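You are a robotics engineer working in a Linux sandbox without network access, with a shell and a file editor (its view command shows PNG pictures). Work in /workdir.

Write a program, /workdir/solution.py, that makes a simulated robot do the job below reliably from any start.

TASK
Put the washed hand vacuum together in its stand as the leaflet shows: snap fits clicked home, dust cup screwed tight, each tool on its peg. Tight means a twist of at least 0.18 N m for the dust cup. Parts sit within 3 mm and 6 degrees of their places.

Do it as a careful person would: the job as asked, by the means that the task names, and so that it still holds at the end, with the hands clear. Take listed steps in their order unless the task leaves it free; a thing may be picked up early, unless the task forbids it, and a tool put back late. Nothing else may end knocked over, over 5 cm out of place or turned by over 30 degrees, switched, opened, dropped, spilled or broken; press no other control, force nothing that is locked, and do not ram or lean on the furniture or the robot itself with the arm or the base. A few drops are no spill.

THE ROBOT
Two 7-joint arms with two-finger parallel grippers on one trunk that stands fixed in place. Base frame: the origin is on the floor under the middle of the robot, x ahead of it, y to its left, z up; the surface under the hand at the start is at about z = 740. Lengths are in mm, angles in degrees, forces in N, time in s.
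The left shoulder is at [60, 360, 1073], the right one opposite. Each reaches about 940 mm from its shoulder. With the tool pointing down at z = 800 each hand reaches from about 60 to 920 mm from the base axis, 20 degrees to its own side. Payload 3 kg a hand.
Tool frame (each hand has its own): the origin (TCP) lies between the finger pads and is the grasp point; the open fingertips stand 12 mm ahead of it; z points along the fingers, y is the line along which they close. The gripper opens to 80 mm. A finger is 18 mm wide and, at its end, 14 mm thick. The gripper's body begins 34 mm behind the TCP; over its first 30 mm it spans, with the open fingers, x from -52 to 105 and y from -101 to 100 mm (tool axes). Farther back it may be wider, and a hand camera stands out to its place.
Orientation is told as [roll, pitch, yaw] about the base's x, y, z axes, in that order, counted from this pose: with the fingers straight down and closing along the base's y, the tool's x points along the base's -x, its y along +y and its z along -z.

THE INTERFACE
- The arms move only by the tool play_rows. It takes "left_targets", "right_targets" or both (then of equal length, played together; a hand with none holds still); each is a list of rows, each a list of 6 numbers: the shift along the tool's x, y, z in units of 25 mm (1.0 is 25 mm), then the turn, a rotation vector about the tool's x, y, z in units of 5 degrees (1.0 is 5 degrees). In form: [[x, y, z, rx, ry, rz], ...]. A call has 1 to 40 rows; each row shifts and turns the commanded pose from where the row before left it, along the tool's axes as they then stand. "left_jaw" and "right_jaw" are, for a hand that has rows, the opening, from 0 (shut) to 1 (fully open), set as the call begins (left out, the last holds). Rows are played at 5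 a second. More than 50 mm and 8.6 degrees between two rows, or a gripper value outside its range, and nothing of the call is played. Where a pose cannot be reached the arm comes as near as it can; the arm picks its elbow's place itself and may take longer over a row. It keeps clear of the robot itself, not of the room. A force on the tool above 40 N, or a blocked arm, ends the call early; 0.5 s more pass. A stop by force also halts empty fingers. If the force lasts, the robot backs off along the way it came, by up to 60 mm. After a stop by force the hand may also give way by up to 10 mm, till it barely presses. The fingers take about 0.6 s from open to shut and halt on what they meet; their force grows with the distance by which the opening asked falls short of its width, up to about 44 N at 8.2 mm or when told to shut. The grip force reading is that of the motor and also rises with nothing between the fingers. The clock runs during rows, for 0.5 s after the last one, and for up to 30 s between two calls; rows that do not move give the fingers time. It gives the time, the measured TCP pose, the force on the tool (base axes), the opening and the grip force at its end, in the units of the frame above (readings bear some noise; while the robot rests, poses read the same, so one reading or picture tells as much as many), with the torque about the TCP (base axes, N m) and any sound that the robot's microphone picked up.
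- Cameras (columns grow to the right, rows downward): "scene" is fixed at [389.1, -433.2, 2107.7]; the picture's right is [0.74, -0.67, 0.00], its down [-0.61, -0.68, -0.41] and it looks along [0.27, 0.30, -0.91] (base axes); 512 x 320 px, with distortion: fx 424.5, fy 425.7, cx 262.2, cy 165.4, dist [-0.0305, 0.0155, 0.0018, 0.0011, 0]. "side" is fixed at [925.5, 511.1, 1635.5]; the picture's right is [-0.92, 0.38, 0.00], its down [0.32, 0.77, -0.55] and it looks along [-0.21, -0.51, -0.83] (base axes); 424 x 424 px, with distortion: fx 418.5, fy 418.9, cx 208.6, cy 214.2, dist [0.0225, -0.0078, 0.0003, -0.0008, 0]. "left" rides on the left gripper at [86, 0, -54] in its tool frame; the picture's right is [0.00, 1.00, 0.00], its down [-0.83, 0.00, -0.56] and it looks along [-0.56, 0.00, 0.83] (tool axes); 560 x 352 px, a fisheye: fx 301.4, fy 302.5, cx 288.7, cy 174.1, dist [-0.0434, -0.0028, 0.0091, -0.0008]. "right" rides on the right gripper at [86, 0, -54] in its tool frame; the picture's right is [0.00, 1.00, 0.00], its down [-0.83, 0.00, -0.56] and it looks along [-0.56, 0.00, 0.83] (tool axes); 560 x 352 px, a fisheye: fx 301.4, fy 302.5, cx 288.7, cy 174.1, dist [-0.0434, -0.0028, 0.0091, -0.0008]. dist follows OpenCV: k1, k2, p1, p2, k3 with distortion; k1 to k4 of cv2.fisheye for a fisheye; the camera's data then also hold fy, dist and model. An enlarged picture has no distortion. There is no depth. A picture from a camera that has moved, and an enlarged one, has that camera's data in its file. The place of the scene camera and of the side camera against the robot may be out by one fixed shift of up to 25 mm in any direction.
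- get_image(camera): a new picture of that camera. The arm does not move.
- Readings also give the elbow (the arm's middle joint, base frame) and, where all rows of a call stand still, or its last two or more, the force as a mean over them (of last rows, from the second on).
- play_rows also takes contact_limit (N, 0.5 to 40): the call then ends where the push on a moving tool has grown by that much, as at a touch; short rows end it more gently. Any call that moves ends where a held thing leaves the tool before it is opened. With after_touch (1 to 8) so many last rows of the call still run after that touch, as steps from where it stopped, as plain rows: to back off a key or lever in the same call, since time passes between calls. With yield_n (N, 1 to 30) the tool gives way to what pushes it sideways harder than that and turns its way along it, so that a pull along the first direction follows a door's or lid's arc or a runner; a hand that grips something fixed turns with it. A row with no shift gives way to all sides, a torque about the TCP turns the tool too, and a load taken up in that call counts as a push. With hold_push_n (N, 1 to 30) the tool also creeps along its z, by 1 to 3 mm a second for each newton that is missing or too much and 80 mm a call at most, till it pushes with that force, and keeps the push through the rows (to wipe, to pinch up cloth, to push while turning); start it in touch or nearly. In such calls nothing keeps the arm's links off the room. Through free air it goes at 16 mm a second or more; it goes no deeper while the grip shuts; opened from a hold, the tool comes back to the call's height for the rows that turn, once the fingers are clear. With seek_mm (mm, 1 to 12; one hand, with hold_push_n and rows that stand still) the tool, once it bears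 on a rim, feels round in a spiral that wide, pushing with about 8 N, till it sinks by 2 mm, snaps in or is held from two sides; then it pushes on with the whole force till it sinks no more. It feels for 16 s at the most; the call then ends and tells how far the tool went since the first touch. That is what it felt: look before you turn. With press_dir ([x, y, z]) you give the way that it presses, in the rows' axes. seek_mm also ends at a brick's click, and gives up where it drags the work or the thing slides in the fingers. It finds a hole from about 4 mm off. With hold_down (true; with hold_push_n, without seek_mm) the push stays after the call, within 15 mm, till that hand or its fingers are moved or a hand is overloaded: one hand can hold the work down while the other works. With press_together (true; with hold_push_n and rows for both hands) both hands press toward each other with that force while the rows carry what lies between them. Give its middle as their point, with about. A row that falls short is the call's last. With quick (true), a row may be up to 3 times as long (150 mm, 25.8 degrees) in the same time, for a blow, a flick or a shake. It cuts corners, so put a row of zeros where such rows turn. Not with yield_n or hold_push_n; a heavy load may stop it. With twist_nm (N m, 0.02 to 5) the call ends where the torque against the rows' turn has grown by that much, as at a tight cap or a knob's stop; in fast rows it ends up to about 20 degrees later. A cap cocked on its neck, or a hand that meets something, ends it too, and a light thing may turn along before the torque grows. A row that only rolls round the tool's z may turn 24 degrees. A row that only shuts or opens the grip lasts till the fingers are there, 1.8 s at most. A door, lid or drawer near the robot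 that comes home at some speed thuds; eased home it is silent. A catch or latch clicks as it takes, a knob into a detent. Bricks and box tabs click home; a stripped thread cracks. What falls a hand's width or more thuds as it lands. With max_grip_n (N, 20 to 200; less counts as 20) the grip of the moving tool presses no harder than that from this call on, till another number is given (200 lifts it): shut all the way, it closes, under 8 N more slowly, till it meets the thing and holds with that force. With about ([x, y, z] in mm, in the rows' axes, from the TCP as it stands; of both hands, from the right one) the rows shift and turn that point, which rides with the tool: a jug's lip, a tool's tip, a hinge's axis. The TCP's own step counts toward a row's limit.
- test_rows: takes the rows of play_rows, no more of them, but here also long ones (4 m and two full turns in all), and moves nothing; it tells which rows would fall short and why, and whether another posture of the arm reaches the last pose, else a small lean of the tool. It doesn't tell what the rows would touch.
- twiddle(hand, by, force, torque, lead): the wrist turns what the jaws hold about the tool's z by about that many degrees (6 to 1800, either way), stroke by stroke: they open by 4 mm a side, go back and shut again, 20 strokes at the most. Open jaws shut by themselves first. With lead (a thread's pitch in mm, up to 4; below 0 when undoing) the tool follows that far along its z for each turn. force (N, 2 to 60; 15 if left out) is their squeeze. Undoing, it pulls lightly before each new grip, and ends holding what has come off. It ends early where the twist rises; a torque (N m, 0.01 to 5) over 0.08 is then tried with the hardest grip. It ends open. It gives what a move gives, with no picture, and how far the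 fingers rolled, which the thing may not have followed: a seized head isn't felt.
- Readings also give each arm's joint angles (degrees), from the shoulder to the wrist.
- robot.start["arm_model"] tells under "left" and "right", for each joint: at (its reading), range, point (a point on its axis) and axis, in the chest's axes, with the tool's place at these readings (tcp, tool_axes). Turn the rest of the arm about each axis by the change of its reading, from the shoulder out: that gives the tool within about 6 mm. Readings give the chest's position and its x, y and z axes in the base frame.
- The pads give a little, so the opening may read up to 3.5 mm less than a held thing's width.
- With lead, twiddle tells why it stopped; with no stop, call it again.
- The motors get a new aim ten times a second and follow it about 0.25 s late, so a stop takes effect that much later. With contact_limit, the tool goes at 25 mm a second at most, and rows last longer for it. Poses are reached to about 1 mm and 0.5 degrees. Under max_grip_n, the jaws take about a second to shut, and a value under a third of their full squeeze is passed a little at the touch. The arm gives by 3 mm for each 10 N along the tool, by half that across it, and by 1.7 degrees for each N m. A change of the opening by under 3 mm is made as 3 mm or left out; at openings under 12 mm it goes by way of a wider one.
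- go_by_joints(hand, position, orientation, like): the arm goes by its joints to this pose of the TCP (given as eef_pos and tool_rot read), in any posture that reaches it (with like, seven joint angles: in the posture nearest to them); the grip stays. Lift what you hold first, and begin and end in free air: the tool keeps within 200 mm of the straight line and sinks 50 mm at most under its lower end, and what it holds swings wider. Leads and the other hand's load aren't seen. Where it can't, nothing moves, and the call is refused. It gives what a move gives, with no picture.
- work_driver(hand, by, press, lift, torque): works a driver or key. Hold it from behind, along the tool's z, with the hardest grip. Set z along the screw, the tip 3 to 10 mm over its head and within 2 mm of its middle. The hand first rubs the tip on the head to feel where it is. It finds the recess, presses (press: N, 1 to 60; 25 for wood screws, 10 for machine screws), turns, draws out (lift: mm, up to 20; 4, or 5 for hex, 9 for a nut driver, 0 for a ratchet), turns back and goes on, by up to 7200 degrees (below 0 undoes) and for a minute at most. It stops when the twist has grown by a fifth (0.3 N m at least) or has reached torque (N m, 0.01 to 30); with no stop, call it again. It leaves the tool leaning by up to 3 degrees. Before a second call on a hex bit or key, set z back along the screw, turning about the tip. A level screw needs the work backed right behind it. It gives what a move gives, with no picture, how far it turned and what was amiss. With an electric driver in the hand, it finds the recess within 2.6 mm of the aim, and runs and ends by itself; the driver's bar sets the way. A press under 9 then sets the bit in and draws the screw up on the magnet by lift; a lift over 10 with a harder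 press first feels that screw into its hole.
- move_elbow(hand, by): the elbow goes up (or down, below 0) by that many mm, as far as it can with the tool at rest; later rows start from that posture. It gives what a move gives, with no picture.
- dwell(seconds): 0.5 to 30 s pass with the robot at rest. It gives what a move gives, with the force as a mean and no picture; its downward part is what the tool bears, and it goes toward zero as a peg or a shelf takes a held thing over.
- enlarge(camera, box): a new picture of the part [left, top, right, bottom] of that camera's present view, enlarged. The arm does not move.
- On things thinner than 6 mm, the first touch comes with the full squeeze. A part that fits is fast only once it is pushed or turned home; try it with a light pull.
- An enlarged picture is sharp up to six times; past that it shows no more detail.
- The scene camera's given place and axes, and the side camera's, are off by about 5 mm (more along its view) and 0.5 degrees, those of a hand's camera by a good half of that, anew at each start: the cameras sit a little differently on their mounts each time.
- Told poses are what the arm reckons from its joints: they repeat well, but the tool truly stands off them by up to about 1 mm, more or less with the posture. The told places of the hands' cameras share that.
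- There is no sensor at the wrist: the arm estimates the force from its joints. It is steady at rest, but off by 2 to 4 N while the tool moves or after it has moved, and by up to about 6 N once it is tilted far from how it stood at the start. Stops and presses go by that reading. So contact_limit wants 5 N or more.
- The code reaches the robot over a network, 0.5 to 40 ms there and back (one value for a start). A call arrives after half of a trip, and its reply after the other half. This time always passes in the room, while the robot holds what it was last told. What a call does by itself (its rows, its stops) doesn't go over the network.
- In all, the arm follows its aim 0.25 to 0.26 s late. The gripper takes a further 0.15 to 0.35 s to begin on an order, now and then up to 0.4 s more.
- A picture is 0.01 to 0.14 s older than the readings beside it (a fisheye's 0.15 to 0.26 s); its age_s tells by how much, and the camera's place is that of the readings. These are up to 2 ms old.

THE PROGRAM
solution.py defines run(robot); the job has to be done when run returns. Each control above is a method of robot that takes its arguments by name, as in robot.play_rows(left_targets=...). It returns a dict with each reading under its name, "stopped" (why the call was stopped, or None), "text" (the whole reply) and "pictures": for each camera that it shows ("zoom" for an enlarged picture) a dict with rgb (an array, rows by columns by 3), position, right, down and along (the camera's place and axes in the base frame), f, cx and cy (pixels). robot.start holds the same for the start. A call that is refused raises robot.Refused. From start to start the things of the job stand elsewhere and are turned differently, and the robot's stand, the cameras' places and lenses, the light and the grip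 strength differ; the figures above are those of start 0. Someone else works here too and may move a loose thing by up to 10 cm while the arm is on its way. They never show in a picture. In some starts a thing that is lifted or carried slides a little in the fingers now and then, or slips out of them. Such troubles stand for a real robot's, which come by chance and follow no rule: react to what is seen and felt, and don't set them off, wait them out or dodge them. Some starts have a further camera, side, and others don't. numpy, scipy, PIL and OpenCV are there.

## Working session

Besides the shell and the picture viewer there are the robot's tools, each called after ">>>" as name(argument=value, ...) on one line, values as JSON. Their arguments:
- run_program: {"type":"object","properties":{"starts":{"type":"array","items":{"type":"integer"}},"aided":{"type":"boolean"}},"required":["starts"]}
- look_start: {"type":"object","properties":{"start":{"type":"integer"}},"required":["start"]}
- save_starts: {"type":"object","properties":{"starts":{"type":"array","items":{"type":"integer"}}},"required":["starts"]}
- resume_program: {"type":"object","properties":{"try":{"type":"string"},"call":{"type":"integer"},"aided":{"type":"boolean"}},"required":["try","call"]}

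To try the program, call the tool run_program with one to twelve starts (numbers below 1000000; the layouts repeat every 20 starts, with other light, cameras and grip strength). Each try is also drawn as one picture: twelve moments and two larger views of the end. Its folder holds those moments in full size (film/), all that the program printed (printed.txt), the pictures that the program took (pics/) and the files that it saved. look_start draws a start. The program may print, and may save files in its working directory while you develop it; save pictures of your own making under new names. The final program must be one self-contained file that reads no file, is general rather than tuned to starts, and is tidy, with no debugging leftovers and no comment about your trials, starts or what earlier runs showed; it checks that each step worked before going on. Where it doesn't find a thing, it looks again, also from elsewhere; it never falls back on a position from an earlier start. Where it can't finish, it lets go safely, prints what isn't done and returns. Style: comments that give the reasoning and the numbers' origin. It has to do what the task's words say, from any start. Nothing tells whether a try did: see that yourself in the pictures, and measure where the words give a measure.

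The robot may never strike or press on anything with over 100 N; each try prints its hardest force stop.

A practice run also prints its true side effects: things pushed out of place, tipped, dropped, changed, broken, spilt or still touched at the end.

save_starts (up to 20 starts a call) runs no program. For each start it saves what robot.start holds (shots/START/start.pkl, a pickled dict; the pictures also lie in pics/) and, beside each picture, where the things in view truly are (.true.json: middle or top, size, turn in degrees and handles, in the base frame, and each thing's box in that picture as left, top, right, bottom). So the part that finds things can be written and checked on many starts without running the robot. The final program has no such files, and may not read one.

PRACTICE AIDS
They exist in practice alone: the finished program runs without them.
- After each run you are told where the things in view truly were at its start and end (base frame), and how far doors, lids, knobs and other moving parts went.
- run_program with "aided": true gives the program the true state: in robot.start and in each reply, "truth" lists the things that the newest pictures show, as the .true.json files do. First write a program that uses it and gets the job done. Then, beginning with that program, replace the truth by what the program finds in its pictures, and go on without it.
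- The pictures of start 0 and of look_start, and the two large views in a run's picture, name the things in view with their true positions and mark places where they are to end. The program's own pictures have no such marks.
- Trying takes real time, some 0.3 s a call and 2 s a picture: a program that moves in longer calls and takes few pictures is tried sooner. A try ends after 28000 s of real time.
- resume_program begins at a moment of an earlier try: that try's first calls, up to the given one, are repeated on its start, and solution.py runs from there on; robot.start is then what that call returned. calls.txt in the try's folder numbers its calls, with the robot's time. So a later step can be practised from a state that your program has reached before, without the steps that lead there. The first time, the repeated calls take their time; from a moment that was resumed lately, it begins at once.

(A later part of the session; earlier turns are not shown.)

```bash
cd /workdir && cat src/30_views*
```

```text
# ======================================================================================
# Pictures, and fitting shapes to their edges
# ======================================================================================

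SIGHT = 410.0       # farther off, a pixel of a plain view covers well over a millimetre, and the view is slanted
# The share of its edges that a thing must show in an enlarged view. Most parts show 0.55 to 0.9, and chance
# edges give up to 0.35. The soft parts have few and strong edges; the stand has many faint ones.
SEEN = defaultdict(lambda: 0.45, ring=0.55, foam=0.55, stand=0.3)


class Thing:
    def __init__(self, name, T):
        self.name, self.shape, self.T = name, SHAPES[name], T

    @property
    def centre(self):
        return apply(self.T, self.shape.middle)

    @property
    def axis(self):
        return self.T[:3, 2]

    @property
    def skin(self):
        return apply(self.T, self.shape.skin)

    @property
    def foot(self):
        return apply(self.T, self.shape.edge_at)[:, 2].min()

    def distance(self, points):
        return self.shape.distance(apply(inverse(self.T), points))


class Mount:
    """How far a hand camera truly sits off its told place (found by the calibration)."""

    def __init__(self):
        self.T = np.eye(4)


class View:
    """A picture from a hand camera, with the pose and the opening of that hand."""

    def __init__(self, picture, mount, tool, opening):
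        self.picture, self.mount, self.tool, self.opening = picture, mount, tool, opening
        u, _, v = np.linalg.svd(np.c_[picture["right"], picture["down"], picture["along"]])
        self.told = pose(u @ v, picture["position"])
        self.rgb = np.asarray(picture["rgb"])
        self.kept = {}

    @property
    def T(self):
        return self.told @ self.mount.T

    @property
    def eye(self):
        return self.T[:3, 3]

    def pixels(self, points):
        p = self.picture
        x, y, z = np.moveaxis(apply(inverse(self.T).astype(points.dtype), points), -1, 0)
        if p.get("model") == "fisheye":
            r = np.hypot(x, y) + 1e-6
            theta = np.minimum(np.arctan2(r, z), 1.4)
            k, t2 = [float(v) for v in p["dist"]], theta * theta
            s = theta * (1 + t2 * (k[0] + t2 * (k[1] + t2 * (k[2] + t2 * k[3])))) / r
        else:
            s = 1 / np.maximum(z, 1e-3)
        return np.stack([p["f"] * x * s + p["cx"], p.get("fy", p["f"]) * y * s + p["cy"]], -1)

    def within(self, uv, border=3):
        rows, cols = self.rgb.shape[:2]
        u, v = uv[..., 0], uv[..., 1]
        return (u > border) & (u < cols - 1 - border) & (v > border) & (v < rows - 1 - border)

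    def behind_hand(self, points):
        """Which points the hand's own fingers and body hide, with 1.5 mm to spare."""
        back = inverse(self.tool)
        eye = apply(back, self.eye)
        ray = apply(back, points) - eye
        ray[np.abs(ray) < 1e-6] = 1e-6
        hidden = np.zeros(len(points), bool)
        for low, high in np.concatenate([finger_boxes(self.opening), BODY_BOXES[:1]]):
            a, b = (low - 1.5 - eye) / ray, (high + 1.5 - eye) / ray
            enter, leave = np.minimum(a, b).max(1), np.maximum(a, b).min(1)
            hidden |= (enter < leave) & (enter < 1) & (leave > 0)
        return hidden

    def shows(self, points, others=()):
        seen = self.within(self.pixels(points)) & ~self.behind_hand(points)
        for other in others:
            back = inverse(other.T)
            seen[seen] = ~other.shape.blocks(apply(back, points[seen]), apply(back, self.eye))
        return seen

    def tones(self, blur):
        """The picture on a scale that lifts the dark tones, so that black parts keep their edges."""
        if blur not in self.kept:
            self.kept[blur] = cv2.GaussianBlur(100 * np.log(self.rgb.astype(np.float32) + 40), (0, 0), blur)
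        return self.kept[blur]

    def paints(self):
        """For each pixel, how well (0 to 1) it matches each paint."""
        if "paints" not in self.kept:
            red, green, blue = np.moveaxis(np.log(cv2.GaussianBlur(self.rgb.astype(np.float32), (0, 0), 1) + 10), 2, 0)
            cues = np.dstack([(red + green + blue) / 3, red - green, blue - green])
            spots = np.dstack(np.meshgrid(*(np.arange(*span, 15.0) for span in WORK_AREA), TABLE_Z)).reshape(-1, 3)
            u, v = self.pixels(spots[self.shows(spots)]).astype(int).T
            # The table is what isn't wood-coloured, and of that the brighter part.
            table = cues[v, u][cues[v, u, 1] - cues[v, u, 2] < 0.35]
            cues -= np.median(table[table[:, 0] >= np.percentile(table[:, 0], 40)], 0)
            self.kept["paints"] = np.dstack([
                np.exp(-0.5 * np.sum(((cues - np.float32(look)) / np.float32([light, hue, hue])) ** 2, 2))
                for *look, light, hue in PAINTS.values()])
        return self.kept["paints"]

    def edges_near(self, points, tangents, reach):
        """Looks across each model edge, `reach` mm to either side.

        Gives the direction in space in which it looked, and for 31 places along it the offset in mm
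        and the strength (0 to 1) of the picture edge there.
        """
        uv = self.pixels(points)
        slopes = np.stack([self.pixels(points + 0.1 * e) - uv for e in np.eye(3)], 1) / 0.1
        along = unit(np.einsum("nk,nkj->nj", tangents, slopes))
        across = along[:, ::-1] * (1, -1)
        direction = np.einsum("nkj,nj->nk", slopes, across)
        scale = np.maximum(np.linalg.norm(direction, axis=1), 1e-3)         # pixels per mm
        step = max(0.5, reach * np.median(scale) / 15)
        blur = 1.0 if step < 1.4 else 2.0 if step < 2.8 else 4.0
        places = np.arange(-17, 18) * step
        profile = 0
        for aside in (-2.0, 0.0, 2.0):
            at = (uv[:, None] + places[:, None] * across[:, None] + aside * along[:, None]).astype(np.float32)
            profile = profile + cv2.remap(self.tones(blur), at[..., 0], at[..., 1], cv2.INTER_LINEAR,
                                          borderMode=cv2.BORDER_REPLICATE) / 3
        contrast = np.sqrt(np.mean((profile[:, 2:] - profile[:, :-2]) ** 2, 2)) / (2 * step) * 2.5 * math.hypot(blur, 1)
        left, middle, right = contrast[:, :-2], contrast[:, 1:-1], contrast[:, 2:]
        peak = (middle > left) & (middle >= right)
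        fine = 0.5 * (left - right) / np.minimum(left + right - 2 * middle, -1e-6)
        offset = (places[2:-2] + np.clip(fine, -0.5, 0.5) * step) / scale[:, None]
        # A step of 8 on this scale is 8 % in brightness: plain to see, and well above the grain.
        return unit(direction), offset, np.where(peak, middle ** 2 / (middle ** 2 + 8.0 ** 2), 0)


def visible_edges(thing, view, others=()):
    index = thing.shape.edges_seen_from(apply(inverse(thing.T), view.eye))
    others = [o for o in others if o is not thing]
    return index[view.shows(apply(thing.T, thing.shape.edge_at[index]), others)]


def fit(things, views, slack, others=(), reaches=(3.0, 1.5, 0.8), mounts=(), axes=np.eye(3)):
    """Moves the things till their edges lie on those of the pictures.

    slack gives for each thing how far its pose may be out (mm along the three axes, then degrees
    about them). The places of the cameras in `mounts` are fitted too. Returns for each thing the
    share of its visible edge points that found an edge within half of the last reach.
    """
    spread = np.concatenate([np.asarray(s, float) * (1, 1, 1, *[math.radians(1)] * 3) for s in slack]
                            + [MOUNT_SLACK] * len(mounts))
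    moved = np.zeros(len(spread))
    found = [0.0] * len(things)
    for reach in reaches:
        blocks = []
        for (k, thing), view in itertools.product(enumerate(things), views):
            if np.linalg.norm(thing.centre - view.eye) > SIGHT + thing.shape.bound:
                continue
            index = visible_edges(thing, view, [*things, *others])
            if len(index) < 10:
                continue
            points = apply(thing.T, thing.shape.edge_at[index])
            direction, offset, strength = view.edges_near(points, thing.shape.tangent[index] @ thing.T[:3, :3].T, reach)
            slope = np.zeros((len(index), len(spread) // 6, 6))
            slope[:, k] = np.c_[direction @ axes, np.cross(points - thing.centre, direction) @ axes]
            if view.mount in mounts:
                own = view.T[:3, :3]
                slope[:, len(things) + mounts.index(view.mount)] = -np.c_[
                    direction @ own, np.cross(points - view.eye, direction) @ own]
            blocks.append((slope.reshape(len(index), -1) * spread, offset, strength, np.full(len(index), k)))
        if not blocks:
            break
        slope, offset, strength, owner = (np.concatenate(column) for column in zip(*blocks))
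        step = np.zeros(len(spread))        # in units of the slack, so that the prior is the identity
        for width in reach * np.array([0.6, 0.5, 0.4, 0.33, 0.27, 0.27]):
            miss = offset - (slope @ step)[:, None]
            vote = strength * np.exp(-0.5 * (miss / width) ** 2)
            share = vote / (vote.sum(1, keepdims=True) + 0.1)
            # Neighbouring points err together, so each counts as a measurement good to 1 mm only.
            weight = share.sum(1)
            step = np.linalg.solve(slope.T @ (slope * weight[:, None]) + np.eye(len(step)),
                                   slope.T @ np.sum(share * offset, 1) - moved)
        moved += step
        miss = offset - (slope @ step)[:, None]
        hit = np.max(strength * np.exp(-0.5 * (2 * miss / reach) ** 2), 1)
        changes = (step * spread).reshape(-1, 6)
        for k, thing in enumerate(things):
            thing.T = about(nudge((changes[k].reshape(2, 3) @ axes.T).ravel()), thing.centre) @ thing.T
            found[k] = hit[owner == k].mean() if np.any(owner == k) else 0.0
        for mount, change in zip(mounts, changes[len(things):]):
            mount.T = mount.T @ nudge(change)
    return found


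def refit(thing, views, slack, others=(), axes=np.eye(3)):
    """Fits one thing with a narrow, a middling and a wide search, and keeps what the pictures bear out best.

    A wide search alone could lock onto a neighbouring edge although the thing is just where it was thought.
    """
    others, trials = [o for o in others if o is not thing], []
    for handicap, scale, reaches in ((0, 1, (1.5, 0.8, 0.8)), (0.02, 2, (3, 1.5, 0.8, 0.8)), (0.05, 5, (9, 5, 2.5, 1.3, 0.8))):
        trial = Thing(thing.name, thing.T)
        share, = fit([trial], views, [scale * np.array(slack)], others, reaches, axes=axes)
        trials.append((share - handicap, share, trial.T))
    _, share, thing.T = max(trials, key=lambda trial: trial[0])
    return share
```

```bash
cd /workdir && cat src/35_finder* src/40_kinematics* src/50_arm*
```

```text
# ======================================================================================
# Finding things anywhere on the table
# ======================================================================================

class Plan:
    """A view redrawn as if its camera looked straight down.

    In such a picture, moving a thing over the table shifts each of its points in proportion, so a
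    whole grid of places can be tried at once. Its layers hold the evidence (below zero: against) for
    edges in 8 directions and for each paint; where the view shows nothing they are zero.
    """
    HALF = 420      # mm round the spot under the camera; farther out the view is too slanted

    def __init__(self, view, step):
        self.view, self.eye, self.cell = view, view.eye, step / 3
        marks = np.arange(-self.HALF, self.HALF, self.cell)
        self.size = len(marks)
        spots = np.stack(np.broadcast_arrays(self.eye[0] + marks[:, None], self.eye[1] + marks, TABLE_Z), -1)
        uv = view.pixels(spots).astype(np.float32)
        shown = view.shows(spots[::3, ::3].reshape(-1, 3)).reshape(spots[::3, ::3].shape[:2])
        shown = cv2.erode(cv2.resize(shown.astype(np.uint8), uv.shape[:2]), np.ones((5, 5)), borderValue=0)
        tones = cv2.remap(view.tones(1.0 if self.cell < 2 else 2.0), uv, None, cv2.INTER_LINEAR)
        dx, dy = np.gradient(tones, axis=(0, 1))
        xx, xy, yy = ((a * b).mean(2) for a, b in ((dx, dx), (dx, dy), (dy, dy)))
        # Strong edges saturate, and a step counts for less where there are steps all round it.
        level = xx + yy + cv2.GaussianBlur(xx + yy, (0, 0), 3) / 2 + 1.5 ** 2
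        layers = []
        for direction in np.arange(8) * np.pi / 8:      # of the edge; the step runs across it
            across = (yy - xx) * math.cos(2 * direction) - 2 * xy * math.sin(2 * direction)
            match = np.maximum(across, 0) ** 3 / (xx + yy + 1e-3) ** 2 / level
            layers.append(1.5 * cv2.GaussianBlur(cv2.dilate(match, np.ones((3, 3))), (0, 0), 0.8) - 0.45)
        paints = cv2.remap(view.paints(), uv, None, cv2.INTER_NEAREST)
        layers += list(np.moveaxis(np.sqrt(paints), 2, 0) - 0.55)
        self.layers = (np.array(layers) * (100 * shown)).astype(np.int8).ravel()

    def evidence(self, shape, T, offsets):
        """How well the shape fits at T, moved by each of the offsets in x (rows) and in y (columns)."""
        edges, skin = shape.sketch(apply(inverse(T), self.eye) - shape.middle)
        sight = apply(T, np.concatenate([shape.edge_at[edges], shape.skin[skin]])) - self.eye
        tangent = shape.tangent[edges] @ T[:3, :3].T
        along = tangent[:, :2] - sight[:len(edges), :2] * (tangent[:, 2] / sight[:len(edges), 2])[:, None]
        layer = np.concatenate([np.round(np.arctan2(along[:, 1], along[:, 0]) * 8 / np.pi).astype(int) % 8,
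                                8 + shape.skin_paint[skin]])
        zoom = ((TABLE_Z - self.eye[2]) / self.cell / sight[:, 2])[:, None, None]
        index = np.clip((sight[:, :2, None] + offsets) * zoom + self.HALF / self.cell + 0.5, 0, self.size - 1).astype(np.int32)
        rows = (layer[:, None].astype(np.int32) * self.size + index[:, 0]) * self.size
        return self.layers.take(rows[:, :, None] + index[:, 1, None, :]).sum(0, dtype=np.int32) / (100 * len(layer))


def surface_under(spots, supports):
    """Height of the table, of a tray's floor or of the stand's plate under these spots."""
    height = np.full(spots.shape[:-1], TABLE_Z, float)
    for support in supports:
        inside = support.distance(np.concatenate([spots[..., :2], np.full((*height.shape, 1), TABLE_Z + 3)], -1)) < 0
        height[inside] = TABLE_Z + FLOORS[support.name]
    return height


def all_headings(shape, rests, step):
    """The rests at headings so close that the thing's ends are never out by much more than `step`."""
    poses = []
    for rest in rests:
        upright = abs(rest[2, 2]) > 0.999
        reach = shape.radius if upright else shape.bound
        count = 1 if upright and shape.round else 2 * math.ceil(math.pi * reach / (2.6 * step))
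        poses += [turn(Z, 360 * k / count) @ rest for k in range(count)]
    return poses


def candidates(name, poses, plans, count, supports=(), possible=lambda spots: spots[..., 0] > 0):
    """The likeliest places of a thing, from trying each of the poses on a grid over the table."""
    shape, step = SHAPES[name], 3 * plans[0].cell
    offsets = step * (np.arange(18) - 8.5)
    found = []
    for x, y in itertools.product(*(np.arange(low + 9 * step, high + 9 * step, 18 * step) for low, high in WORK_AREA)):
        middle = np.array([x, y, TABLE_Z + 30.0])
        near = [p for p in plans if np.hypot(*(middle - p.eye)[:2]) < Plan.HALF - 80
                and p.view.within(p.view.pixels(middle), -30)]
        spots = np.dstack(np.broadcast_arrays(x + offsets[:, None], y + offsets))
        floor = surface_under(spots, supports)
        allowed = possible(np.dstack([spots, floor]))
        levels = [(z, allowed & (floor == z)) for z in np.unique(floor[allowed])]
        if name == "ring":
            levels += [(z + BOSS_SEAT, there) for z, there in levels]
        for (z, there), T in itertools.product(levels if near else (), poses):
            score = sum(p.evidence(shape, shift(x, y, z) @ T, offsets) for p in near) / math.sqrt(len(near)) - 9 * ~there
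            best = np.unravel_index(np.argmax(score), score.shape)
            found.append((score[best], Thing(name, shift(*spots[best], z) @ T)))
    kept = []
    for _, thing in sorted(found, key=lambda item: -item[0]):
        if all(np.linalg.norm(thing.centre - k.centre) > 4 * step or apart(thing.T, k.T)[1] > 50 for k in kept):
            kept.append(thing)
        if len(kept) == count:
            break
    return kept


def best_views(thing, views, count=4):
    """The nearest views that show the thing."""
    showing = [v for v in views if v.shows(thing.skin[:40]).mean() > (0.6 if thing.name in PARTS else 0.2)
               and np.linalg.norm(v.eye - thing.centre) < SIGHT + thing.shape.bound]
    return sorted(showing, key=lambda v: np.linalg.norm(v.eye - thing.centre))[:count]


def colour_match(thing, views, others):
    matches = [np.zeros(1)]
    for view in views:
        index = thing.shape.skin_seen_from(apply(inverse(thing.T), view.eye))[:80]
        index = index[view.shows(apply(thing.T, thing.shape.skin[index]), [o for o in others if o is not thing])]
        u, v = np.round(view.pixels(apply(thing.T, thing.shape.skin[index]))).astype(int).T
        matches.append(np.sqrt(view.paints()[v, u, thing.shape.skin_paint[index]]))
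    return np.concatenate(matches).mean()


def wrong_end(thing, view):
    """The filter's two ends differ only in the hole. Tells whether the one in view belies the pose."""
    foot_in_view = apply(inverse(thing.T), view.eye)[2] < thing.shape.middle[2]
    rim = np.array([(math.cos(a), math.sin(a), 0) for a in np.arange(48) * np.pi / 24])
    points = apply(thing.T, 7 * rim + (0, 0, 0 if foot_in_view else thing.shape.height))
    _, offset, strength = view.edges_near(points, np.cross(Z, rim) @ thing.T[:3, :3].T, 1.5)
    hole = np.max(strength * (np.abs(offset) < 1.5), 1).mean() > 0.4      # an open end gives 0.6 or more, a shut one 0.2 at most
    return hole != foot_in_view


def resting_slack(thing, mm):
    """What may be unknown about a thing that rests on something: mostly its place and its heading."""
    if abs(thing.axis[2]) < 0.99:
        return mm, mm, 1.5, 2, 2, 3 * mm       # it may lie across a rim
    return mm, mm, 0.2, 0.1, 0.1, 0.01 if thing.shape.round else 120 * mm / max(thing.shape.radius, 20)
# ======================================================================================
# Arm kinematics
# ======================================================================================

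class Chain:
    """One arm's joints, from the model in robot.start. Works on many postures at once."""

    def __init__(self, model, chest, outward):
        self.outward = outward
        self.zero = np.array(model["at"], float)
        self.low, self.high = np.array(model["range"], float).T
        self.point = apply(chest, np.array(model["point"], float))
        self.axis = unit(np.array(model["axis"], float) @ chest[:3, :3].T)
        self.tool = chest @ pose(Rotation.from_matrix(np.transpose(model["tool_axes"])).as_matrix(), model["tcp"])
        self.cross = np.array([np.cross(np.eye(3), a) for a in self.axis])

    def forward(self, joints):
        """Tool poses (n, 4, 4), and each joint's point and axis (n, 7, 3)."""
        q = np.radians(joints - self.zero)[..., None, None]
        turns = np.eye(3) + np.sin(q) * self.cross + (1 - np.cos(q)) * (self.cross @ self.cross)
        R, t = np.broadcast_to(np.eye(3), (len(joints), 3, 3)), np.zeros((len(joints), 3))
        points, axes = [], []
        for j in range(7):
            points.append(R @ self.point[j] + t)
            axes.append(R @ self.axis[j])
            R = R @ turns[:, j]
            t = points[-1] - R @ self.point[j]
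        T = np.tile(np.eye(4), (len(joints), 1, 1))
        T[:, :3, :3], T[:, :3, 3] = R @ self.tool[:3, :3], R @ self.tool[:3, 3] + t
        return T, np.stack(points, 1), np.stack(axes, 1)

    def link_balls(self, joints):
        """Balls (n, 9, 4) round the arm from the wrist to the upper arm, with 10 mm to spare."""
        T, points, axes = self.forward(joints)
        wrist, elbow = points[:, 5], points[:, 3]
        back, plate = unit(elbow - wrist), -self.outward * axes[:, 5]       # the forearm bulges to one side
        balls = [(wrist, 60), ((wrist + T[:, :3, 3] - 207 * T[:, :3, 2]) / 2, 55), (wrist + 82 * plate, 50),
                 (wrist + 82 * plate + 70 * back, 45), (wrist + 65 * plate + 145 * back, 50),
                 (wrist + 25 * plate + 220 * back, 60), (wrist + 300 * back, 70), (elbow, 75),
                 ((elbow + points[:, 1]) / 2, 80)]
        return np.stack([np.c_[centre, np.full(len(centre), radius + 10)] for centre, radius in balls], 1)

    def solve(self, goals, seeds, rounds=40, margin=4.0):
        """Damped least squares from the seeds, `margin` degrees inside the joints' ranges.

        Gives the postures, and which of them reach their goals.
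        """
        q = np.array(np.broadcast_to(seeds, (len(goals), 7)), float)
        low, high = self.low + margin, self.high - margin
        live = np.arange(len(q))
        for _ in range(rounds):
            T, points, axes = self.forward(q[live])
            # 200 mm count as much as one radian: the hand's length from the wrist.
            error = np.c_[(goals[live, :3, 3] - T[:, :3, 3]) / 200,
                          rotvec(goals[live, :3, :3] @ T[:, :3, :3].transpose(0, 2, 1))]
            size = np.linalg.norm(error, axis=1)
            go = size > 0.002
            live, error, size = live[go], error[go], size[go]
            if not len(live):
                break
            J = np.concatenate([np.cross(axes[go], T[go, None, :3, 3] - points[go]) / 200, axes[go]], 2)
            for _ in range(2):      # a joint that the step would take out of its range drops out
                damping = (0.001 + 0.05 * size ** 2)[:, None, None] * np.eye(6)
                step = np.degrees(J @ np.linalg.solve(J.transpose(0, 2, 1) @ J + damping, error[..., None]))[..., 0]
                J = J * ~(((q[live] <= low) & (step < 0)) | ((q[live] >= high) & (step > 0)))[..., None]
            step *= np.minimum(1, 25 / np.maximum(np.abs(step).max(1, keepdims=True), 1e-9))
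            q[live] = np.clip(q[live] + step, low, high)
        reached = np.ones(len(q), bool)
        reached[live] = False
        return q, reached


# ======================================================================================
# Driving the arms
# ======================================================================================

class Trouble(Exception):
    """A step didn't go as it should. The job then looks round afresh and tries again."""


class Link:
    """The line to the robot. It keeps the latest readings and all that the microphone has heard."""

    def __init__(self, robot):
        self.robot, self.readings, self.sounds = robot, robot.start, []

    def call(self, control, **arguments):
        try:
            reply = getattr(self.robot, control)(**{key: value for key, value in arguments.items() if value is not None})
        except self.robot.Refused as refusal:
            raise Trouble(f"{control} was refused: {refusal}") from None
        if "left_eef_pos" in reply:
            self.readings = reply
        for line in reply["text"].splitlines():
            if line.startswith("heard:"):
                self.sounds += line[6:].replace(",", " ").split()
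        return reply


class Arm:
    STILL = [0.0] * 6

    def __init__(self, link, side):
        start = link.robot.start
        self.link, self.side, self.outward = link, side, 1 if side == "left" else -1
        self.chain = Chain(start["arm_model"][side], pose(np.transpose(start["chest axes"]), start["chest position"]),
                           self.outward)
        self.aim = self.T       # the pose last commanded
        self.mount = Mount()
        self.first_view = View(start["pictures"][side], self.mount, self.T, self.opening)
        self.held, self.grip, self.held_width = None, None, None      # the part's name, its pose in the tool, its width

    def reading(self, name):
        return np.array(self.link.readings[f"{self.side}_{name}"], float)

    @property
    def T(self):
        return pose(Rotation.from_euler("xyz", self.reading("tool_rot"), degrees=True).as_matrix(),
                    self.reading("eef_pos")) @ DOWN

    @property
    def joints(self):
        return self.reading("joint angles")

    @property
    def force(self):
        return self.reading("wrist_force")

    @property
    def opening(self):
        return float(self.reading("gripper_width"))

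    @property
    def load(self):
        return Thing(self.held, self.T @ self.grip)

    def balls(self):
        """The hand and what it holds, in the tool frame."""
        balls = hand_balls(round(self.opening))
        if self.held:
            balls = np.concatenate([balls, np.c_[apply(self.grip, SHAPES[self.held].skin[:200]), np.full(200, 3)]])
        return balls

    def play(self, rows, opening=None, **options):
        """Plays rows; gives the reason if they were stopped."""
        if opening is not None:
            options[self.side + "_jaw"] = float(np.clip(opening / 80, 0, 1))
        for k in range(0, len(rows), 40):
            stopped = self.link.call("play_rows", **{self.side + "_targets": rows[k:k + 40]}, **options)["stopped"]
            if stopped:
                return stopped
        return None

    def jaws(self, opening, **options):
        self.play([self.STILL] * 4, opening, **options)

    def line(self, goal, pace=20.0, turn_pace=6.0, **limits):
        """Moves the aim straight to the goal, `pace` mm a row, and lets the arm settle.

        The joints move in steps that leave the tool some 0.3 mm to either side of its aim. Correcting
        by the readings would only add a second such error, so the rows count from the aim.
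        """
        start = self.aim
        mm, degrees = apart(start, goal)
        count = max(1, math.ceil(mm / pace), math.ceil(degrees / turn_pace))
        marks = [between(start, goal, k / count) for k in range(count + 1)]
        steps = [inverse(a) @ b for a, b in zip(marks, marks[1:])]
        rows = [np.r_[T[:3, 3] / 25, np.degrees(rotvec(T[:3, :3])) / 5].tolist() for T in steps]
        stopped = self.play(rows + [self.STILL] * 3, **limits)
        self.aim = goal
        if stopped:     # the aim then lies on the line, as far along as the tool got
            way, got = (np.r_[T[:3, 3] - start[:3, 3], 50 * rotvec(start[:3, :3].T @ T[:3, :3])] for T in (goal, self.T))
            self.aim = between(start, goal, way @ got / (way @ way)) if way @ way > 1 else self.T
        return stopped

    def step(self, *by, **options):
        return self.line(shift(*by) @ self.aim, **options)

    def must_go_on(self, stopped):
        """Whether a move is to be taken up again after this stop. Soft parts seem to leave the tool when they don't."""
        if stopped and "left the tool" not in stopped:
            raise Trouble(f"the {self.side} arm was {stopped}")
        if self.held and self.opening < self.held_width - 4:
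            name, self.held = self.held, None
            raise Trouble(f"the {name} slipped out of the fingers")
        return bool(stopped)

    def reach(self, goal, **options):
        """Goes to the goal in a straight line through free air."""
        for _ in range(4):
            if max(apart(self.aim, goal)) > 0.05 and self.must_go_on(self.line(goal, **options)):
                continue
            if max(apart(self.T, goal)) < 1.3:
                return
            self.aim = self.T       # more than the joints' steps explain: the robot's aim isn't the one reckoned here
        if max(apart(self.T, goal)) > 4:
            raise Trouble(f"the {self.side} arm falls short of its goal")

    def hop(self, goal, posture):
        """Goes to the goal by the joints, ending in about that posture."""
        R = (goal @ DOWN)[:3, :3]
        yaw = math.atan2(R[1, 0], R[0, 0])
        rest = turn(Z, -math.degrees(yaw))[:3, :3] @ R      # taken apart this way, a level tool is no special case
        angles = np.degrees([math.atan2(-rest[1, 2], rest[1, 1]), math.atan2(-rest[2, 0], rest[0, 0]), yaw])
        for _ in range(3):
            stopped = self.link.call("go_by_joints", hand=self.side, position=goal[:3, 3].tolist(),
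                                     orientation=angles.tolist(), like=posture.tolist())["stopped"]
            self.aim = self.T if stopped else goal
            if not self.must_go_on(stopped):
                return

    def look(self, points=None):
        """A picture from this hand's camera: all of it, or enlarged round the given points."""
        if points is None:
            picture = self.link.call("get_image", camera=self.side)["pictures"][self.side]
        else:
            # The camera rides with the tool, so the first picture tells where in the frame a point is.
            uv = self.first_view.pixels(apply(self.first_view.tool @ inverse(self.T), points))
            size = np.array(self.first_view.rgb.shape[1::-1])
            low, high = np.clip(uv.min(0), 0, size), np.clip(uv.max(0), 0, size)
            half = np.clip((high - low).max() / 2 + 15, 45, size[1] // 2 - 1)
            middle = np.clip((low + high) / 2, half, size - half)
            box = [int(v) for v in (*(middle - half), *(middle + half))]
            picture = self.link.call("enlarge", camera=self.side, box=box)["pictures"]["zoom"]
        return View(picture, self.mount, self.T, self.opening)
```

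```bash
cd /workdir && cat src/60_bench* src/70_planner*
```

```text
# ======================================================================================
# The map of the table
# ======================================================================================

class Bench:
    # A rating is the share of edges found times the match of colours. A thing's true pose rates 0.2
    # to 0.6; empty places rate under 0.15, and a wrong pose of the right thing up to 0.25.
    FOUND, SURE = 0.14, 0.3

    def __init__(self):
        self.things = {}        # by name: the stand, the trays, the ring's boss, and each part that isn't in a hand
        self.seated = []        # the parts that are in their places
        self.screwed = 0.0      # degrees that the cup has been turned since it was put on
        self.refuted = []       # things that a close look didn't find where the map had them

    def others(self, thing):
        """What may hide a thing."""
        return [t for t in self.things.values() if t is not thing and t.name != "tray"
                and np.linalg.norm(t.centre - thing.centre) < t.shape.bound + thing.shape.bound + 120]

    def loose(self):
        return [name for name in PARTS if name in self.things and name not in self.seated]

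    def missing(self):
        return [name for name in PARTS if name not in self.things]

    def supports(self):
        return [t for t in self.things.values() if t.name in FLOORS]

    def seat(self, name):
        """Where the part belongs: on its peg, or on the axis of what it goes onto."""
        T = self.things["stand"].T @ shift(PEG_X.get(name, SOCKET_X), 0, PARTS[name].seat)
        if PARTS[name].onto != "stand":
            T[:2, 3] = self.things[PARTS[name].onto].centre[:2]
        return raised(T, -CUP_THREAD * min(self.screwed / 360, 1)) if name == "cup" else T

    def due(self):
        """The part whose turn it is."""
        return next((name for name in PARTS if name not in self.seated), None)

    def clearance(self, balls, skip=()):
        """For each set of balls (n, m, 4), the least room between it and anything on the map."""
        points, radius = balls[..., :3].reshape(-1, 3), balls[..., 3].ravel()
        gap = points[:, 2] - TABLE_Z
        low, high = points.min(0) - radius.max() - 20, points.max(0) + radius.max() + 20
        for name, thing in self.things.items():
            centre, bound = thing.centre, thing.shape.bound
            if name not in skip and np.all((centre + bound > low) & (centre - bound < high)):
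                near = np.flatnonzero(points[:, 2] - radius < thing.skin[:, 2].max() + 20)
                near = near[np.linalg.norm(points[near] - centre, axis=1) - radius[near] < bound + 20]
                gap[near] = np.minimum(gap[near], thing.distance(points[near]))
        return (gap - radius).reshape(balls.shape[:2]).min(1)

    def rate(self, thing, views, reaches=(4, 2.5, 1.5), slack=None):
        """Fits a thing to plain views, and tells how well its edges and its colours are borne out."""
        others = self.others(thing)
        edges, = fit([thing], views, [slack or resting_slack(thing, 3)], others, reaches)
        doubts = sum(t.name == thing.name and np.linalg.norm(t.centre - thing.centre) < 8 and angle(t.axis, thing.axis) < 30
                     for t in self.refuted)
        return edges * colour_match(thing, views, others) * min(1, 0.4 + 0.2 * len(views)) * 0.7 ** doubts

    def find_supports(self, views):
        """Puts the stand, the two trays and the leaflet on the map; tells whether the stand was found."""
        plans, found = [Plan(view, 12) for view in views], {}

        def search(name, keys, poses, **options):
            rated = [(self.rate(t, best_views(t, views, 6), (12, 7, 4, 2.5), (8, 8, 0.01, 0.01, 0.01, 4)), t)
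                     for t in candidates(name, poses, plans, 2 + 2 * len(keys), **options)]
            for rating, thing in sorted(rated, key=lambda item: -item[0]):
                if keys and rating > self.FOUND and all(np.linalg.norm(thing.centre - t.centre) > 150 for t in found.values()):
                    found[keys.pop(0)] = thing

        search("stand", ["stand"], all_headings(SHAPES["stand"], [np.eye(4)], 12))
        if "stand" not in found:
            return False
        search("tray", ["first tray", "second tray"], all_headings(SHAPES["tray"], [np.eye(4)], 12))
        # The leaflet faces the robot from behind the stand.
        middle = found["stand"].centre
        search("leaflet", ["leaflet"], [turn(Z, degrees) @ LEAFLET_LEAN for degrees in range(-120, -59, 5)],
               possible=lambda spots: (np.abs(spots[..., 0] - middle[0] - 175) < 70) & (np.abs(spots[..., 1] - middle[1]) < 160))
        if "stand" in self.things:      # what is in the stand goes with it
            for name in self.seated:
                self.things[name].T = found["stand"].T @ inverse(self.things["stand"].T) @ self.things[name].T
        self.things.update(found)
        return True

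    def before_leaflet(self, spots):
        """The leaflet shows pictures of the parts, so nothing under or behind it counts."""
        if "leaflet" not in self.things:
            return np.ones(spots.shape[:-1], bool)
        across, up, _ = np.moveaxis(apply(inverse(self.things["leaflet"].T), spots), -1, 0)
        return (np.abs(across) > 215) | (up < -4)

    def forget_moved(self, views):
        """Takes off the map the loose parts that the views don't show for sure where it has them."""
        for name in self.loose():
            if self.rate(self.things[name], best_views(self.things[name], views)) < self.SURE:
                del self.things[name]

    def find_parts(self, names, views):
        """Searches the views for these parts and puts those that it finds on the map."""
        plans, rated = [Plan(view, 4) for view in views], []
        for name in names:
            rests = SHAPES[name].rests()[:2 if name in SOFT else None]
            for some in (rests[:1], rests[1:]):      # the slow search for fallen parts only if need be
                if not any(rating > self.SURE and thing.name == name for rating, thing in rated):
                    poses = all_headings(SHAPES[name], some, 4)
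                    rated += [(self.rate(t, best_views(t, views)), t)
                              for t in candidates(name, poses, plans, 4, self.supports(), self.before_leaflet)]
        # The best ratings go first, and no two things can be in the same place.
        for rating, thing in sorted(rated, key=lambda item: -item[0]):
            taken = [t for t in self.things.values() if t.name in PARTS]
            if rating > self.FOUND and thing.name not in self.things and not any(
                    t.distance(thing.skin).min() < -3 or np.linalg.norm(t.centre - thing.centre) < 15 for t in taken):
                self.things[thing.name] = thing
        ring = self.things.get("ring")
        if "ring" in names and ring and ring.foot > surface_under(ring.centre, self.supports()) + BOSS_SEAT / 2:
            self.things["boss"] = Thing("boss", raised(ring.T, -BOSS_SEAT))

    def calibrate(self, views, reaches):
        """Finds how the hand cameras truly sit, from things whose sizes and heights are known."""
        things = [t for t in self.things.values() if t.name not in ("boss", *self.seated) and t.axis[2] > 0.999]
        slack = [(3, 3, 0.01, 0.01, 0.01, 0.01 if t.shape.round else 2) for t in things]
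        fit(things, views, slack, reaches=reaches, mounts=list(dict.fromkeys(view.mount for view in views)))

    def settle(self):
        """Pictures tell the height of a lying part to 2 mm only; what it rests on tells it better."""
        for thing in (self.things[name] for name in self.loose()):
            if abs(thing.axis[2]) < 0.99:
                points = apply(thing.T, thing.shape.edge_at)
                gap = min((points[:, 2] - surface_under(points, self.supports())).min(),
                          *(np.min(t.distance(points)) for t in self.supports()))
                if abs(gap) < 3:
                    thing.T = raised(thing.T, -gap)

    def free_spots(self, thing):
        """Places where a part can be stood for a while: on the trays, and on the table before the stand."""
        stand = self.things["stand"].T
        before = -stand[:3, 1] * np.sign(stand[0, 1])
        spots = [stand[:3, 3] + 125 * before + along * stand[:3, 0] for along in (0, -70, 70)]
        spots += [apply(t.T, np.array([x, y, 0.0])) for t in self.supports() if t.name == "tray"
                  for x in (-60, 0, 60) for y in (-85, -30, 30, 85)]
        spots = np.array([(*spot[:2], surface_under(spot, self.supports())) for spot in spots])
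        room = np.array([min(t.distance(spot + (0, 0, 14)) for name, t in self.things.items()
                             if name != thing.name and t.name != "tray") for spot in spots])
        # Room for a finger beside the part; the roomiest of the near places first.
        order = np.argsort(np.linalg.norm(spots - stand[:3, 3], axis=1) - 3 * np.minimum(room, 70))
        return [shift(spots[k]) for k in order if room[k] > thing.shape.radius + 22]


# ======================================================================================
# Planning grasps and paths
# ======================================================================================

# T: the tool in the part's frame. width: of the part between the pads.
Grasp = namedtuple("Grasp", "cost T width")
# Where a hand takes or leaves a part: the part's pose, how far above it the hand arrives, and in what posture.
Station = namedtuple("Station", "cost part rise posture room")
Move = namedtuple("Move", "cost arm grasp source target")

EASY_POSTURE = np.array([0, 25, 0, 100, 0, 55, 0.0])        # elbow up, hand down over the table
# Starts for the search of postures: the forearm rolled either way, the hand rolled either way.
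SEEDS = np.array([EASY_POSTURE + (0, 0, 0, 0, forearm, 0, hand) for forearm in (0, -115, 115) for hand in (-135, -30, 70)])
STROKE = 90             # degrees that the cup is turned with one grip; a longer stroke would magnify a miss of its axis
RING_DROP = 10.0        # the ring is let go this far up the neck, where the fingertips are still above the motor's body


def grasp_at(name, height, lean, closing=0):
    """Pinches the part at that height, the hand leaning from its axis; above zero, the camera is the upper side."""
    T = shift(0, 0, height) @ turn(Z, closing) @ turn(Y, lean) @ DOWN @ shift(0, 0, -PAD)
    x, y, z = apply(inverse(T), SHAPES[name].edge_at).T
    return Grasp(0.5 * (abs(lean) / 45) ** 1.5, T, 2 * np.abs(y[(np.abs(x) < 9) & (z > -6.5) & (z < 12)]).max())


@functools.lru_cache(maxsize=None)
def grasps_for(name):
    """The grasps that suit a part, cheapest first: straight from above is best."""
    grasps = []
    for rank, pinch in enumerate(PARTS[name].pinches):
        height, *closing = np.atleast_1d(pinch)
        for lean in (0, -10, 10) if name == "ring" else range(-90, 91, 10):
            grasp = grasp_at(name, height, lean, *closing)
            palm = box_balls(BODY_BOXES[:1], 6, 4)
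            if SHAPES[name].distance(apply(grasp.T, palm[:, :3])).min() > 4:
                grasps.append(grasp._replace(cost=grasp.cost + (2.0 if name == "ring" else 0.2) * rank))
    return sorted(grasps, key=lambda grasp: grasp.cost)


def posture_cost(chain, joints):
    """Postures near a joint's limit, or with the arm stretched, leave no room for corrections."""
    spare = np.minimum(joints - chain.low, chain.high - joints)
    return (np.sum(np.maximum(1 - spare / 25, 0) ** 2, 1) + np.maximum((60 - joints[:, 3]) / 22, 0) ** 2
            + 0.1 * np.sum(((joints - EASY_POSTURE) / 90) ** 2, 1))


def postures_for(chain, goals, seeds=SEEDS):
    """The best posture for each goal, and its cost (infinite if out of reach)."""
    joints, reached = chain.solve(np.repeat(goals, len(seeds), 0), np.tile(seeds, (len(goals), 1)), 25, margin=8)
    cost = np.where(reached & (joints[:, 3] > 35), posture_cost(chain, joints), np.inf).reshape(len(goals), -1)
    return joints.reshape(len(goals), -1, 7)[np.arange(len(goals)), cost.argmin(1)], cost.min(1)


class Planner:
    RISES = np.array([0, 12, 28, 48, 72, 100, 130, 165, 200])       # heights at which the way down is checked

    def __init__(self, bench, arms):
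        self.bench, self.arms = bench, arms

    def stations(self, name, parts, grasp, opening, least_rise=0, arms=None, steepest=95, skip=None):
        """Of these poses of a part, the best for each arm to come straight down on with this grasp.

        Gives a dict from arm to Station, without the arms that can't do it.
        """
        tools = parts @ grasp.T
        tilt = np.degrees(np.arccos(np.clip(-tools[:, 2, 2], -1, 1)))
        hand, skip = hand_balls(round(opening)), skip or (name,)
        balls = placed(hand, tools)
        fits = tilt <= steepest
        if fits.any():
            fits[fits] = self.bench.clearance(balls[fits], skip) > 0
        if not fits.any():
            return {}
        parts, tools, tilt, balls = parts[fits], tools[fits], tilt[fits], balls[fits]
        room = np.array([self.bench.clearance(balls + (0, 0, rise, 0), skip) for rise in self.RISES])
        lowest = np.minimum((balls[..., 2] - balls[..., 3]).min(1), Thing(name, parts[0]).foot)
        # The hand arrives above all loose parts, and with room to spare for the swing of a move by the joints.
        free = (lowest + self.RISES[:, None] > OVERHEAD) & (self.RISES[:, None] >= least_rise) & (room > 12)
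        level = free.argmax(0)
        room = np.where(free.any(0), np.minimum.accumulate(room)[level, np.arange(len(level))], -1)
        cost = 2 * np.maximum(1 - room / 8, 0) ** 2 + 0.3 * (tilt / 45) ** 2 + np.where(room > 0, 0, np.inf)
        hovers = tools.copy()
        hovers[:, 2, 3] += self.RISES[level]
        best = {}
        for arm in arms or self.arms:
            low, strain = postures_for(arm.chain, tools)
            high, reached = arm.chain.solve(hovers, low, margin=8)
            links = np.concatenate([arm.chain.link_balls(low), arm.chain.link_balls(high)], 1)
            good = reached & (np.abs(high - low).max(1) < 45) & (high[:, 3] > 35) & (self.bench.clearance(links) > 0)
            total = np.where(good, cost + (strain + posture_cost(arm.chain, high)) / 2, np.inf)
            k = total.argmin()
            if total[k] < np.inf:
                best[arm] = Station(total[k], parts[k], self.RISES[level[k]], high[k], room[k])
        return best

    @staticmethod
    def alike(name, T, any_heading=False):
        """The poses of a part that can't be told from T (or, for a free place, any heading)."""
        degrees = np.arange(0, 360, 15 if SHAPES[name].round or any_heading else 180)
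        if SHAPES[name].round and abs(T[2, 2]) < 0.7:       # a lying part can be taken from above only
            degrees = heading(T[2]) + np.add.outer((0, 180), (0, -4, 4, -8, 8, -14, 14, -22, 22)).ravel()
        poses = np.array([T @ turn(Z, d) for d in degrees])
        if name in SOFT and T[2, 2] < 0.5:
            poses = np.concatenate([poses, poses @ about(turn(X, 180), SHAPES[name].middle)])
        return poses

    def move(self, name, source, target, to_seat, worst=np.inf):
        """The cheapest way for one hand to take the part at `source` and leave it at `target`, or None."""
        best = None
        sources, targets = self.alike(name, source), self.alike(name, target, not to_seat)
        for grasp in grasps_for(name):
            if grasp.cost + 0.5 > min(worst, best.cost if best else np.inf):
                break
            takes = self.stations(name, sources, grasp, grasp.width + 10, 48, steepest=72)
            leaves = takes and self.stations(name, targets, grasp, grasp.width + 7,
                                             PARTS[name].travel + 22 if to_seat else 28, list(takes))
            for arm, leave in leaves.items():
                cost = grasp.cost + takes[arm].cost + leave.cost
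                if cost < min(worst, best.cost if best else np.inf):
                    best = Move(cost, arm, grasp, takes[arm], leave)
        return best

    def release_pose(self, name):
        return raised(self.bench.seat(name), RING_DROP if name == "ring" else 0)

    def first_move(self, name):
        """What to do next to get the part to its seat: (the part to move, the move, whether it ends at the seat)."""
        things = self.bench.things
        part, seat = things[name], self.release_pose(name)
        direct = self.move(name, part.T, seat, True)
        # Standing the part somewhere else first is worth it only if the direct move is a poor one.
        limit = direct.cost - 2 if direct else np.inf
        if limit > 2.5:
            for spot in self.bench.free_spots(part)[:4]:
                onward = self.move(name, spot, seat, True, limit - 1)
                there = onward and self.move(name, part.T, spot, False, limit - onward.cost)
                if there:
                    return name, there, False
        if direct:
            return name, direct, True
        # Perhaps a neighbour is in the way: the nearest that can be moved is set aside.
        for other in sorted(self.bench.loose(), key=lambda n: things[n].distance(part.skin).min()):
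            if other not in (name, "ring") and things[other].distance(part.skin).min() < 70:
                for spot in [s for s in self.bench.free_spots(things[other]) if np.linalg.norm(s[:3, 3] - part.centre) > 130][:3]:
                    aside = self.move(other, things[other].T, spot, False)
                    if aside:
                        return other, aside, False
        raise Trouble(f"no hand can get at the {name}")

    def viewpoint(self, thing, end_on=False):
        """From where a hand's camera has a near, free view of a thing, or onto one of its ends: (arm, pose, posture)."""
        others, back = self.bench.others(thing), inverse(thing.T)
        # The hand points down and stands back, so that the thing is seen 35 degrees from the vertical, past the fingers.
        tools = np.array([shift(*thing.centre[:2], z) @ turn(Z, yaw) @ DOWN
                          @ shift(0.7 * (z - CAMERA[2] - thing.centre[2]) - CAMERA[0], 0, 0)
                          for z in max(thing.skin[:, 2].max() + 50, 920) + np.array([0, 55, 110]) for yaw in range(0, 360, 20)])
        tools = tools[self.bench.clearance(placed(hand_balls(80), tools)) > 15]
        cost = []
        for eye in tools[:, :3, :3] @ CAMERA + tools[:, :3, 3]:
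            points = apply(thing.T, thing.shape.skin[thing.shape.skin_seen_from(apply(back, eye))[:60]])
            hidden = np.any([np.zeros(len(points)), *(o.shape.blocks(*(apply(inverse(o.T), p) for p in (points, eye)))
                                                      for o in others)], 0).mean()
            cost.append(8 * hidden + np.linalg.norm(eye - thing.centre) / 100 - 8 * end_on * abs(unit(eye - thing.centre) @ thing.axis))
        choices = []
        for arm in self.arms if len(tools) else ():
            postures, strain = postures_for(arm.chain, tools, SEEDS[:3])
            total = np.where(self.bench.clearance(arm.chain.link_balls(postures)) > 0, strain + cost, np.inf) \
                + np.linalg.norm(arm.T[:3, 3] - thing.centre) / 300
            choices.append((total.min(), arm, tools[total.argmin()], postures[total.argmin()]))
        if not any(choice[0] < np.inf for choice in choices):
            raise Trouble(f"no camera can get near the {thing.name}")
        return min(choices, key=lambda choice: choice[0])[1:]

    def screwing(self):
        """Who holds the motor from the side and who turns the cup from above: (arm, grasp, station) for each."""
        hold, twist = grasp_at("motor", 14, 86), grasp_at("cup", 50, 0)
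        motors, cups = (self.alike(name, self.bench.things[name].T) for name in ("motor", "cup"))
        plans = []
        for holder, turner in itertools.permutations(self.arms):
            # The turner's stroke begins at one heading of the cup and ends some headings before it.
            tools = cups @ twist.T
            first, first_cost = postures_for(turner.chain, tools, SEEDS[:3])
            ends = np.roll(tools, STROKE // 15, 0)
            last, reached = turner.chain.solve(ends, first + STROKE * np.eye(7)[6] * (turner.chain.axis[6] @ turner.chain.tool[:3, 2]))
            strain = np.where(reached, first_cost + posture_cost(turner.chain, last), np.inf)
            k = strain.argmin()
            turning = strain[k] < np.inf and self.stations("cup", cups[k:k + 1], twist, twist.width + 8, 48, [turner]).get(turner)
            if not turning:
                continue
            swept = np.concatenate([*turner.chain.link_balls(np.array([first[k], last[k], turning.posture])),
                                    *placed(WRIST_BALLS, tools[k:k + 1])])
            for motor in motors:
                holding = self.stations("motor", motor[None], hold, hold.width + 12, 48, [holder], skip=("motor", "ring")).get(holder)
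                if holding:
                    low, _ = holder.chain.solve((motor @ hold.T)[None], holding.posture)
                    room = gaps(holder.chain.link_balls(low)[0], swept).min()
                    if room > 0:
                        plans.append((holding.cost + strain[k] / 2 + max(1 - room / 60, 0),
                                      (holder, hold, holding), (turner, twist, turning)))
        if not plans:
            raise Trouble("the two hands can't both get at the vacuum")
        return min(plans, key=lambda plan: plan[0])[1:]

    def path(self, arm, goal, posture):
        """Postures to pass on a free way to the goal: straight in the joints if that is clear, else round about."""
        start, balls = arm.joints, arm.balls()
        other = next(a for a in self.arms if a is not arm)
        beside = np.concatenate([other.chain.link_balls(other.joints[None])[0], placed(other.balls()[::12], other.T[None])[0]])

        def clear(a, b):
            joints = np.linspace(a, b, math.ceil(np.abs(b - a).max() / 2.5) + 2)
            tools = arm.chain.forward(joints)[0]
            hand, links = placed(balls, tools), arm.chain.link_balls(joints)
            both = np.concatenate([hand[:, ::12], links], 1)
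            room = np.min([self.bench.clearance(np.concatenate([hand, links], 1)), gaps(both, beside).min((1, 2)) - 10,
                           (hand[..., 2] - hand[..., 3]).min(1) - OVERHEAD + 15,
                           (hand[..., 0] - hand[..., 3]).min(1) - 230], 0)       # the trunk is behind that
            # The way may be no tighter than its two ends, and keeps 25 mm of room where it is far from both.
            far = [np.linalg.norm(tools[:, :3, 3] - T[:3, 3], axis=1) for T in (arm.T, goal)]
            wanted = np.minimum(25, np.minimum(*(np.minimum(end_room, 10) - 5 + mm / 8
                                                 for end_room, mm in zip(ends or (room[0], room[-1]), far))))
            return np.all(room > wanted), (room[0], room[-1])

        ends = None
        straight, ends = clear(start, posture)
        if straight:
            return [start, posture]
        ways = [[start, EASY_POSTURE + (0, -25, 0, 15, 0, 10, (start[6] + posture[6]) / 2), posture]]
        for height in (930, 980, 1030, 1080, 1130):
            ups, reached = arm.chain.solve(np.array([raised(T, max(height - T[2, 3], 0)) for T in (arm.T, goal)]),
                                           np.array([start, posture]))
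            if reached.all():
                ways += [[start, ups[0], posture], [start, ups[1], posture], [start, *ups, posture],
                         [start, ups[0], ways[0][1], ups[1], posture]]
        random = np.random.default_rng(0)
        ways += [[start, np.clip((start + posture) / 2 + random.normal((0, -15, 0, 0, 0, 0, 0), 25),
                                 arm.chain.low + 10, arm.chain.high - 10), posture] for _ in range(80)]
        for way in sorted(ways, key=lambda way: np.linalg.norm(np.diff(way, axis=0) * (2, 2, 2, 2, 1, 1, 0.5), axis=1).sum()):
            if all(clear(a, b)[0] for a, b in zip(way, way[1:])):
                return way
        raise Trouble(f"no free way for the {arm.side} arm")
```

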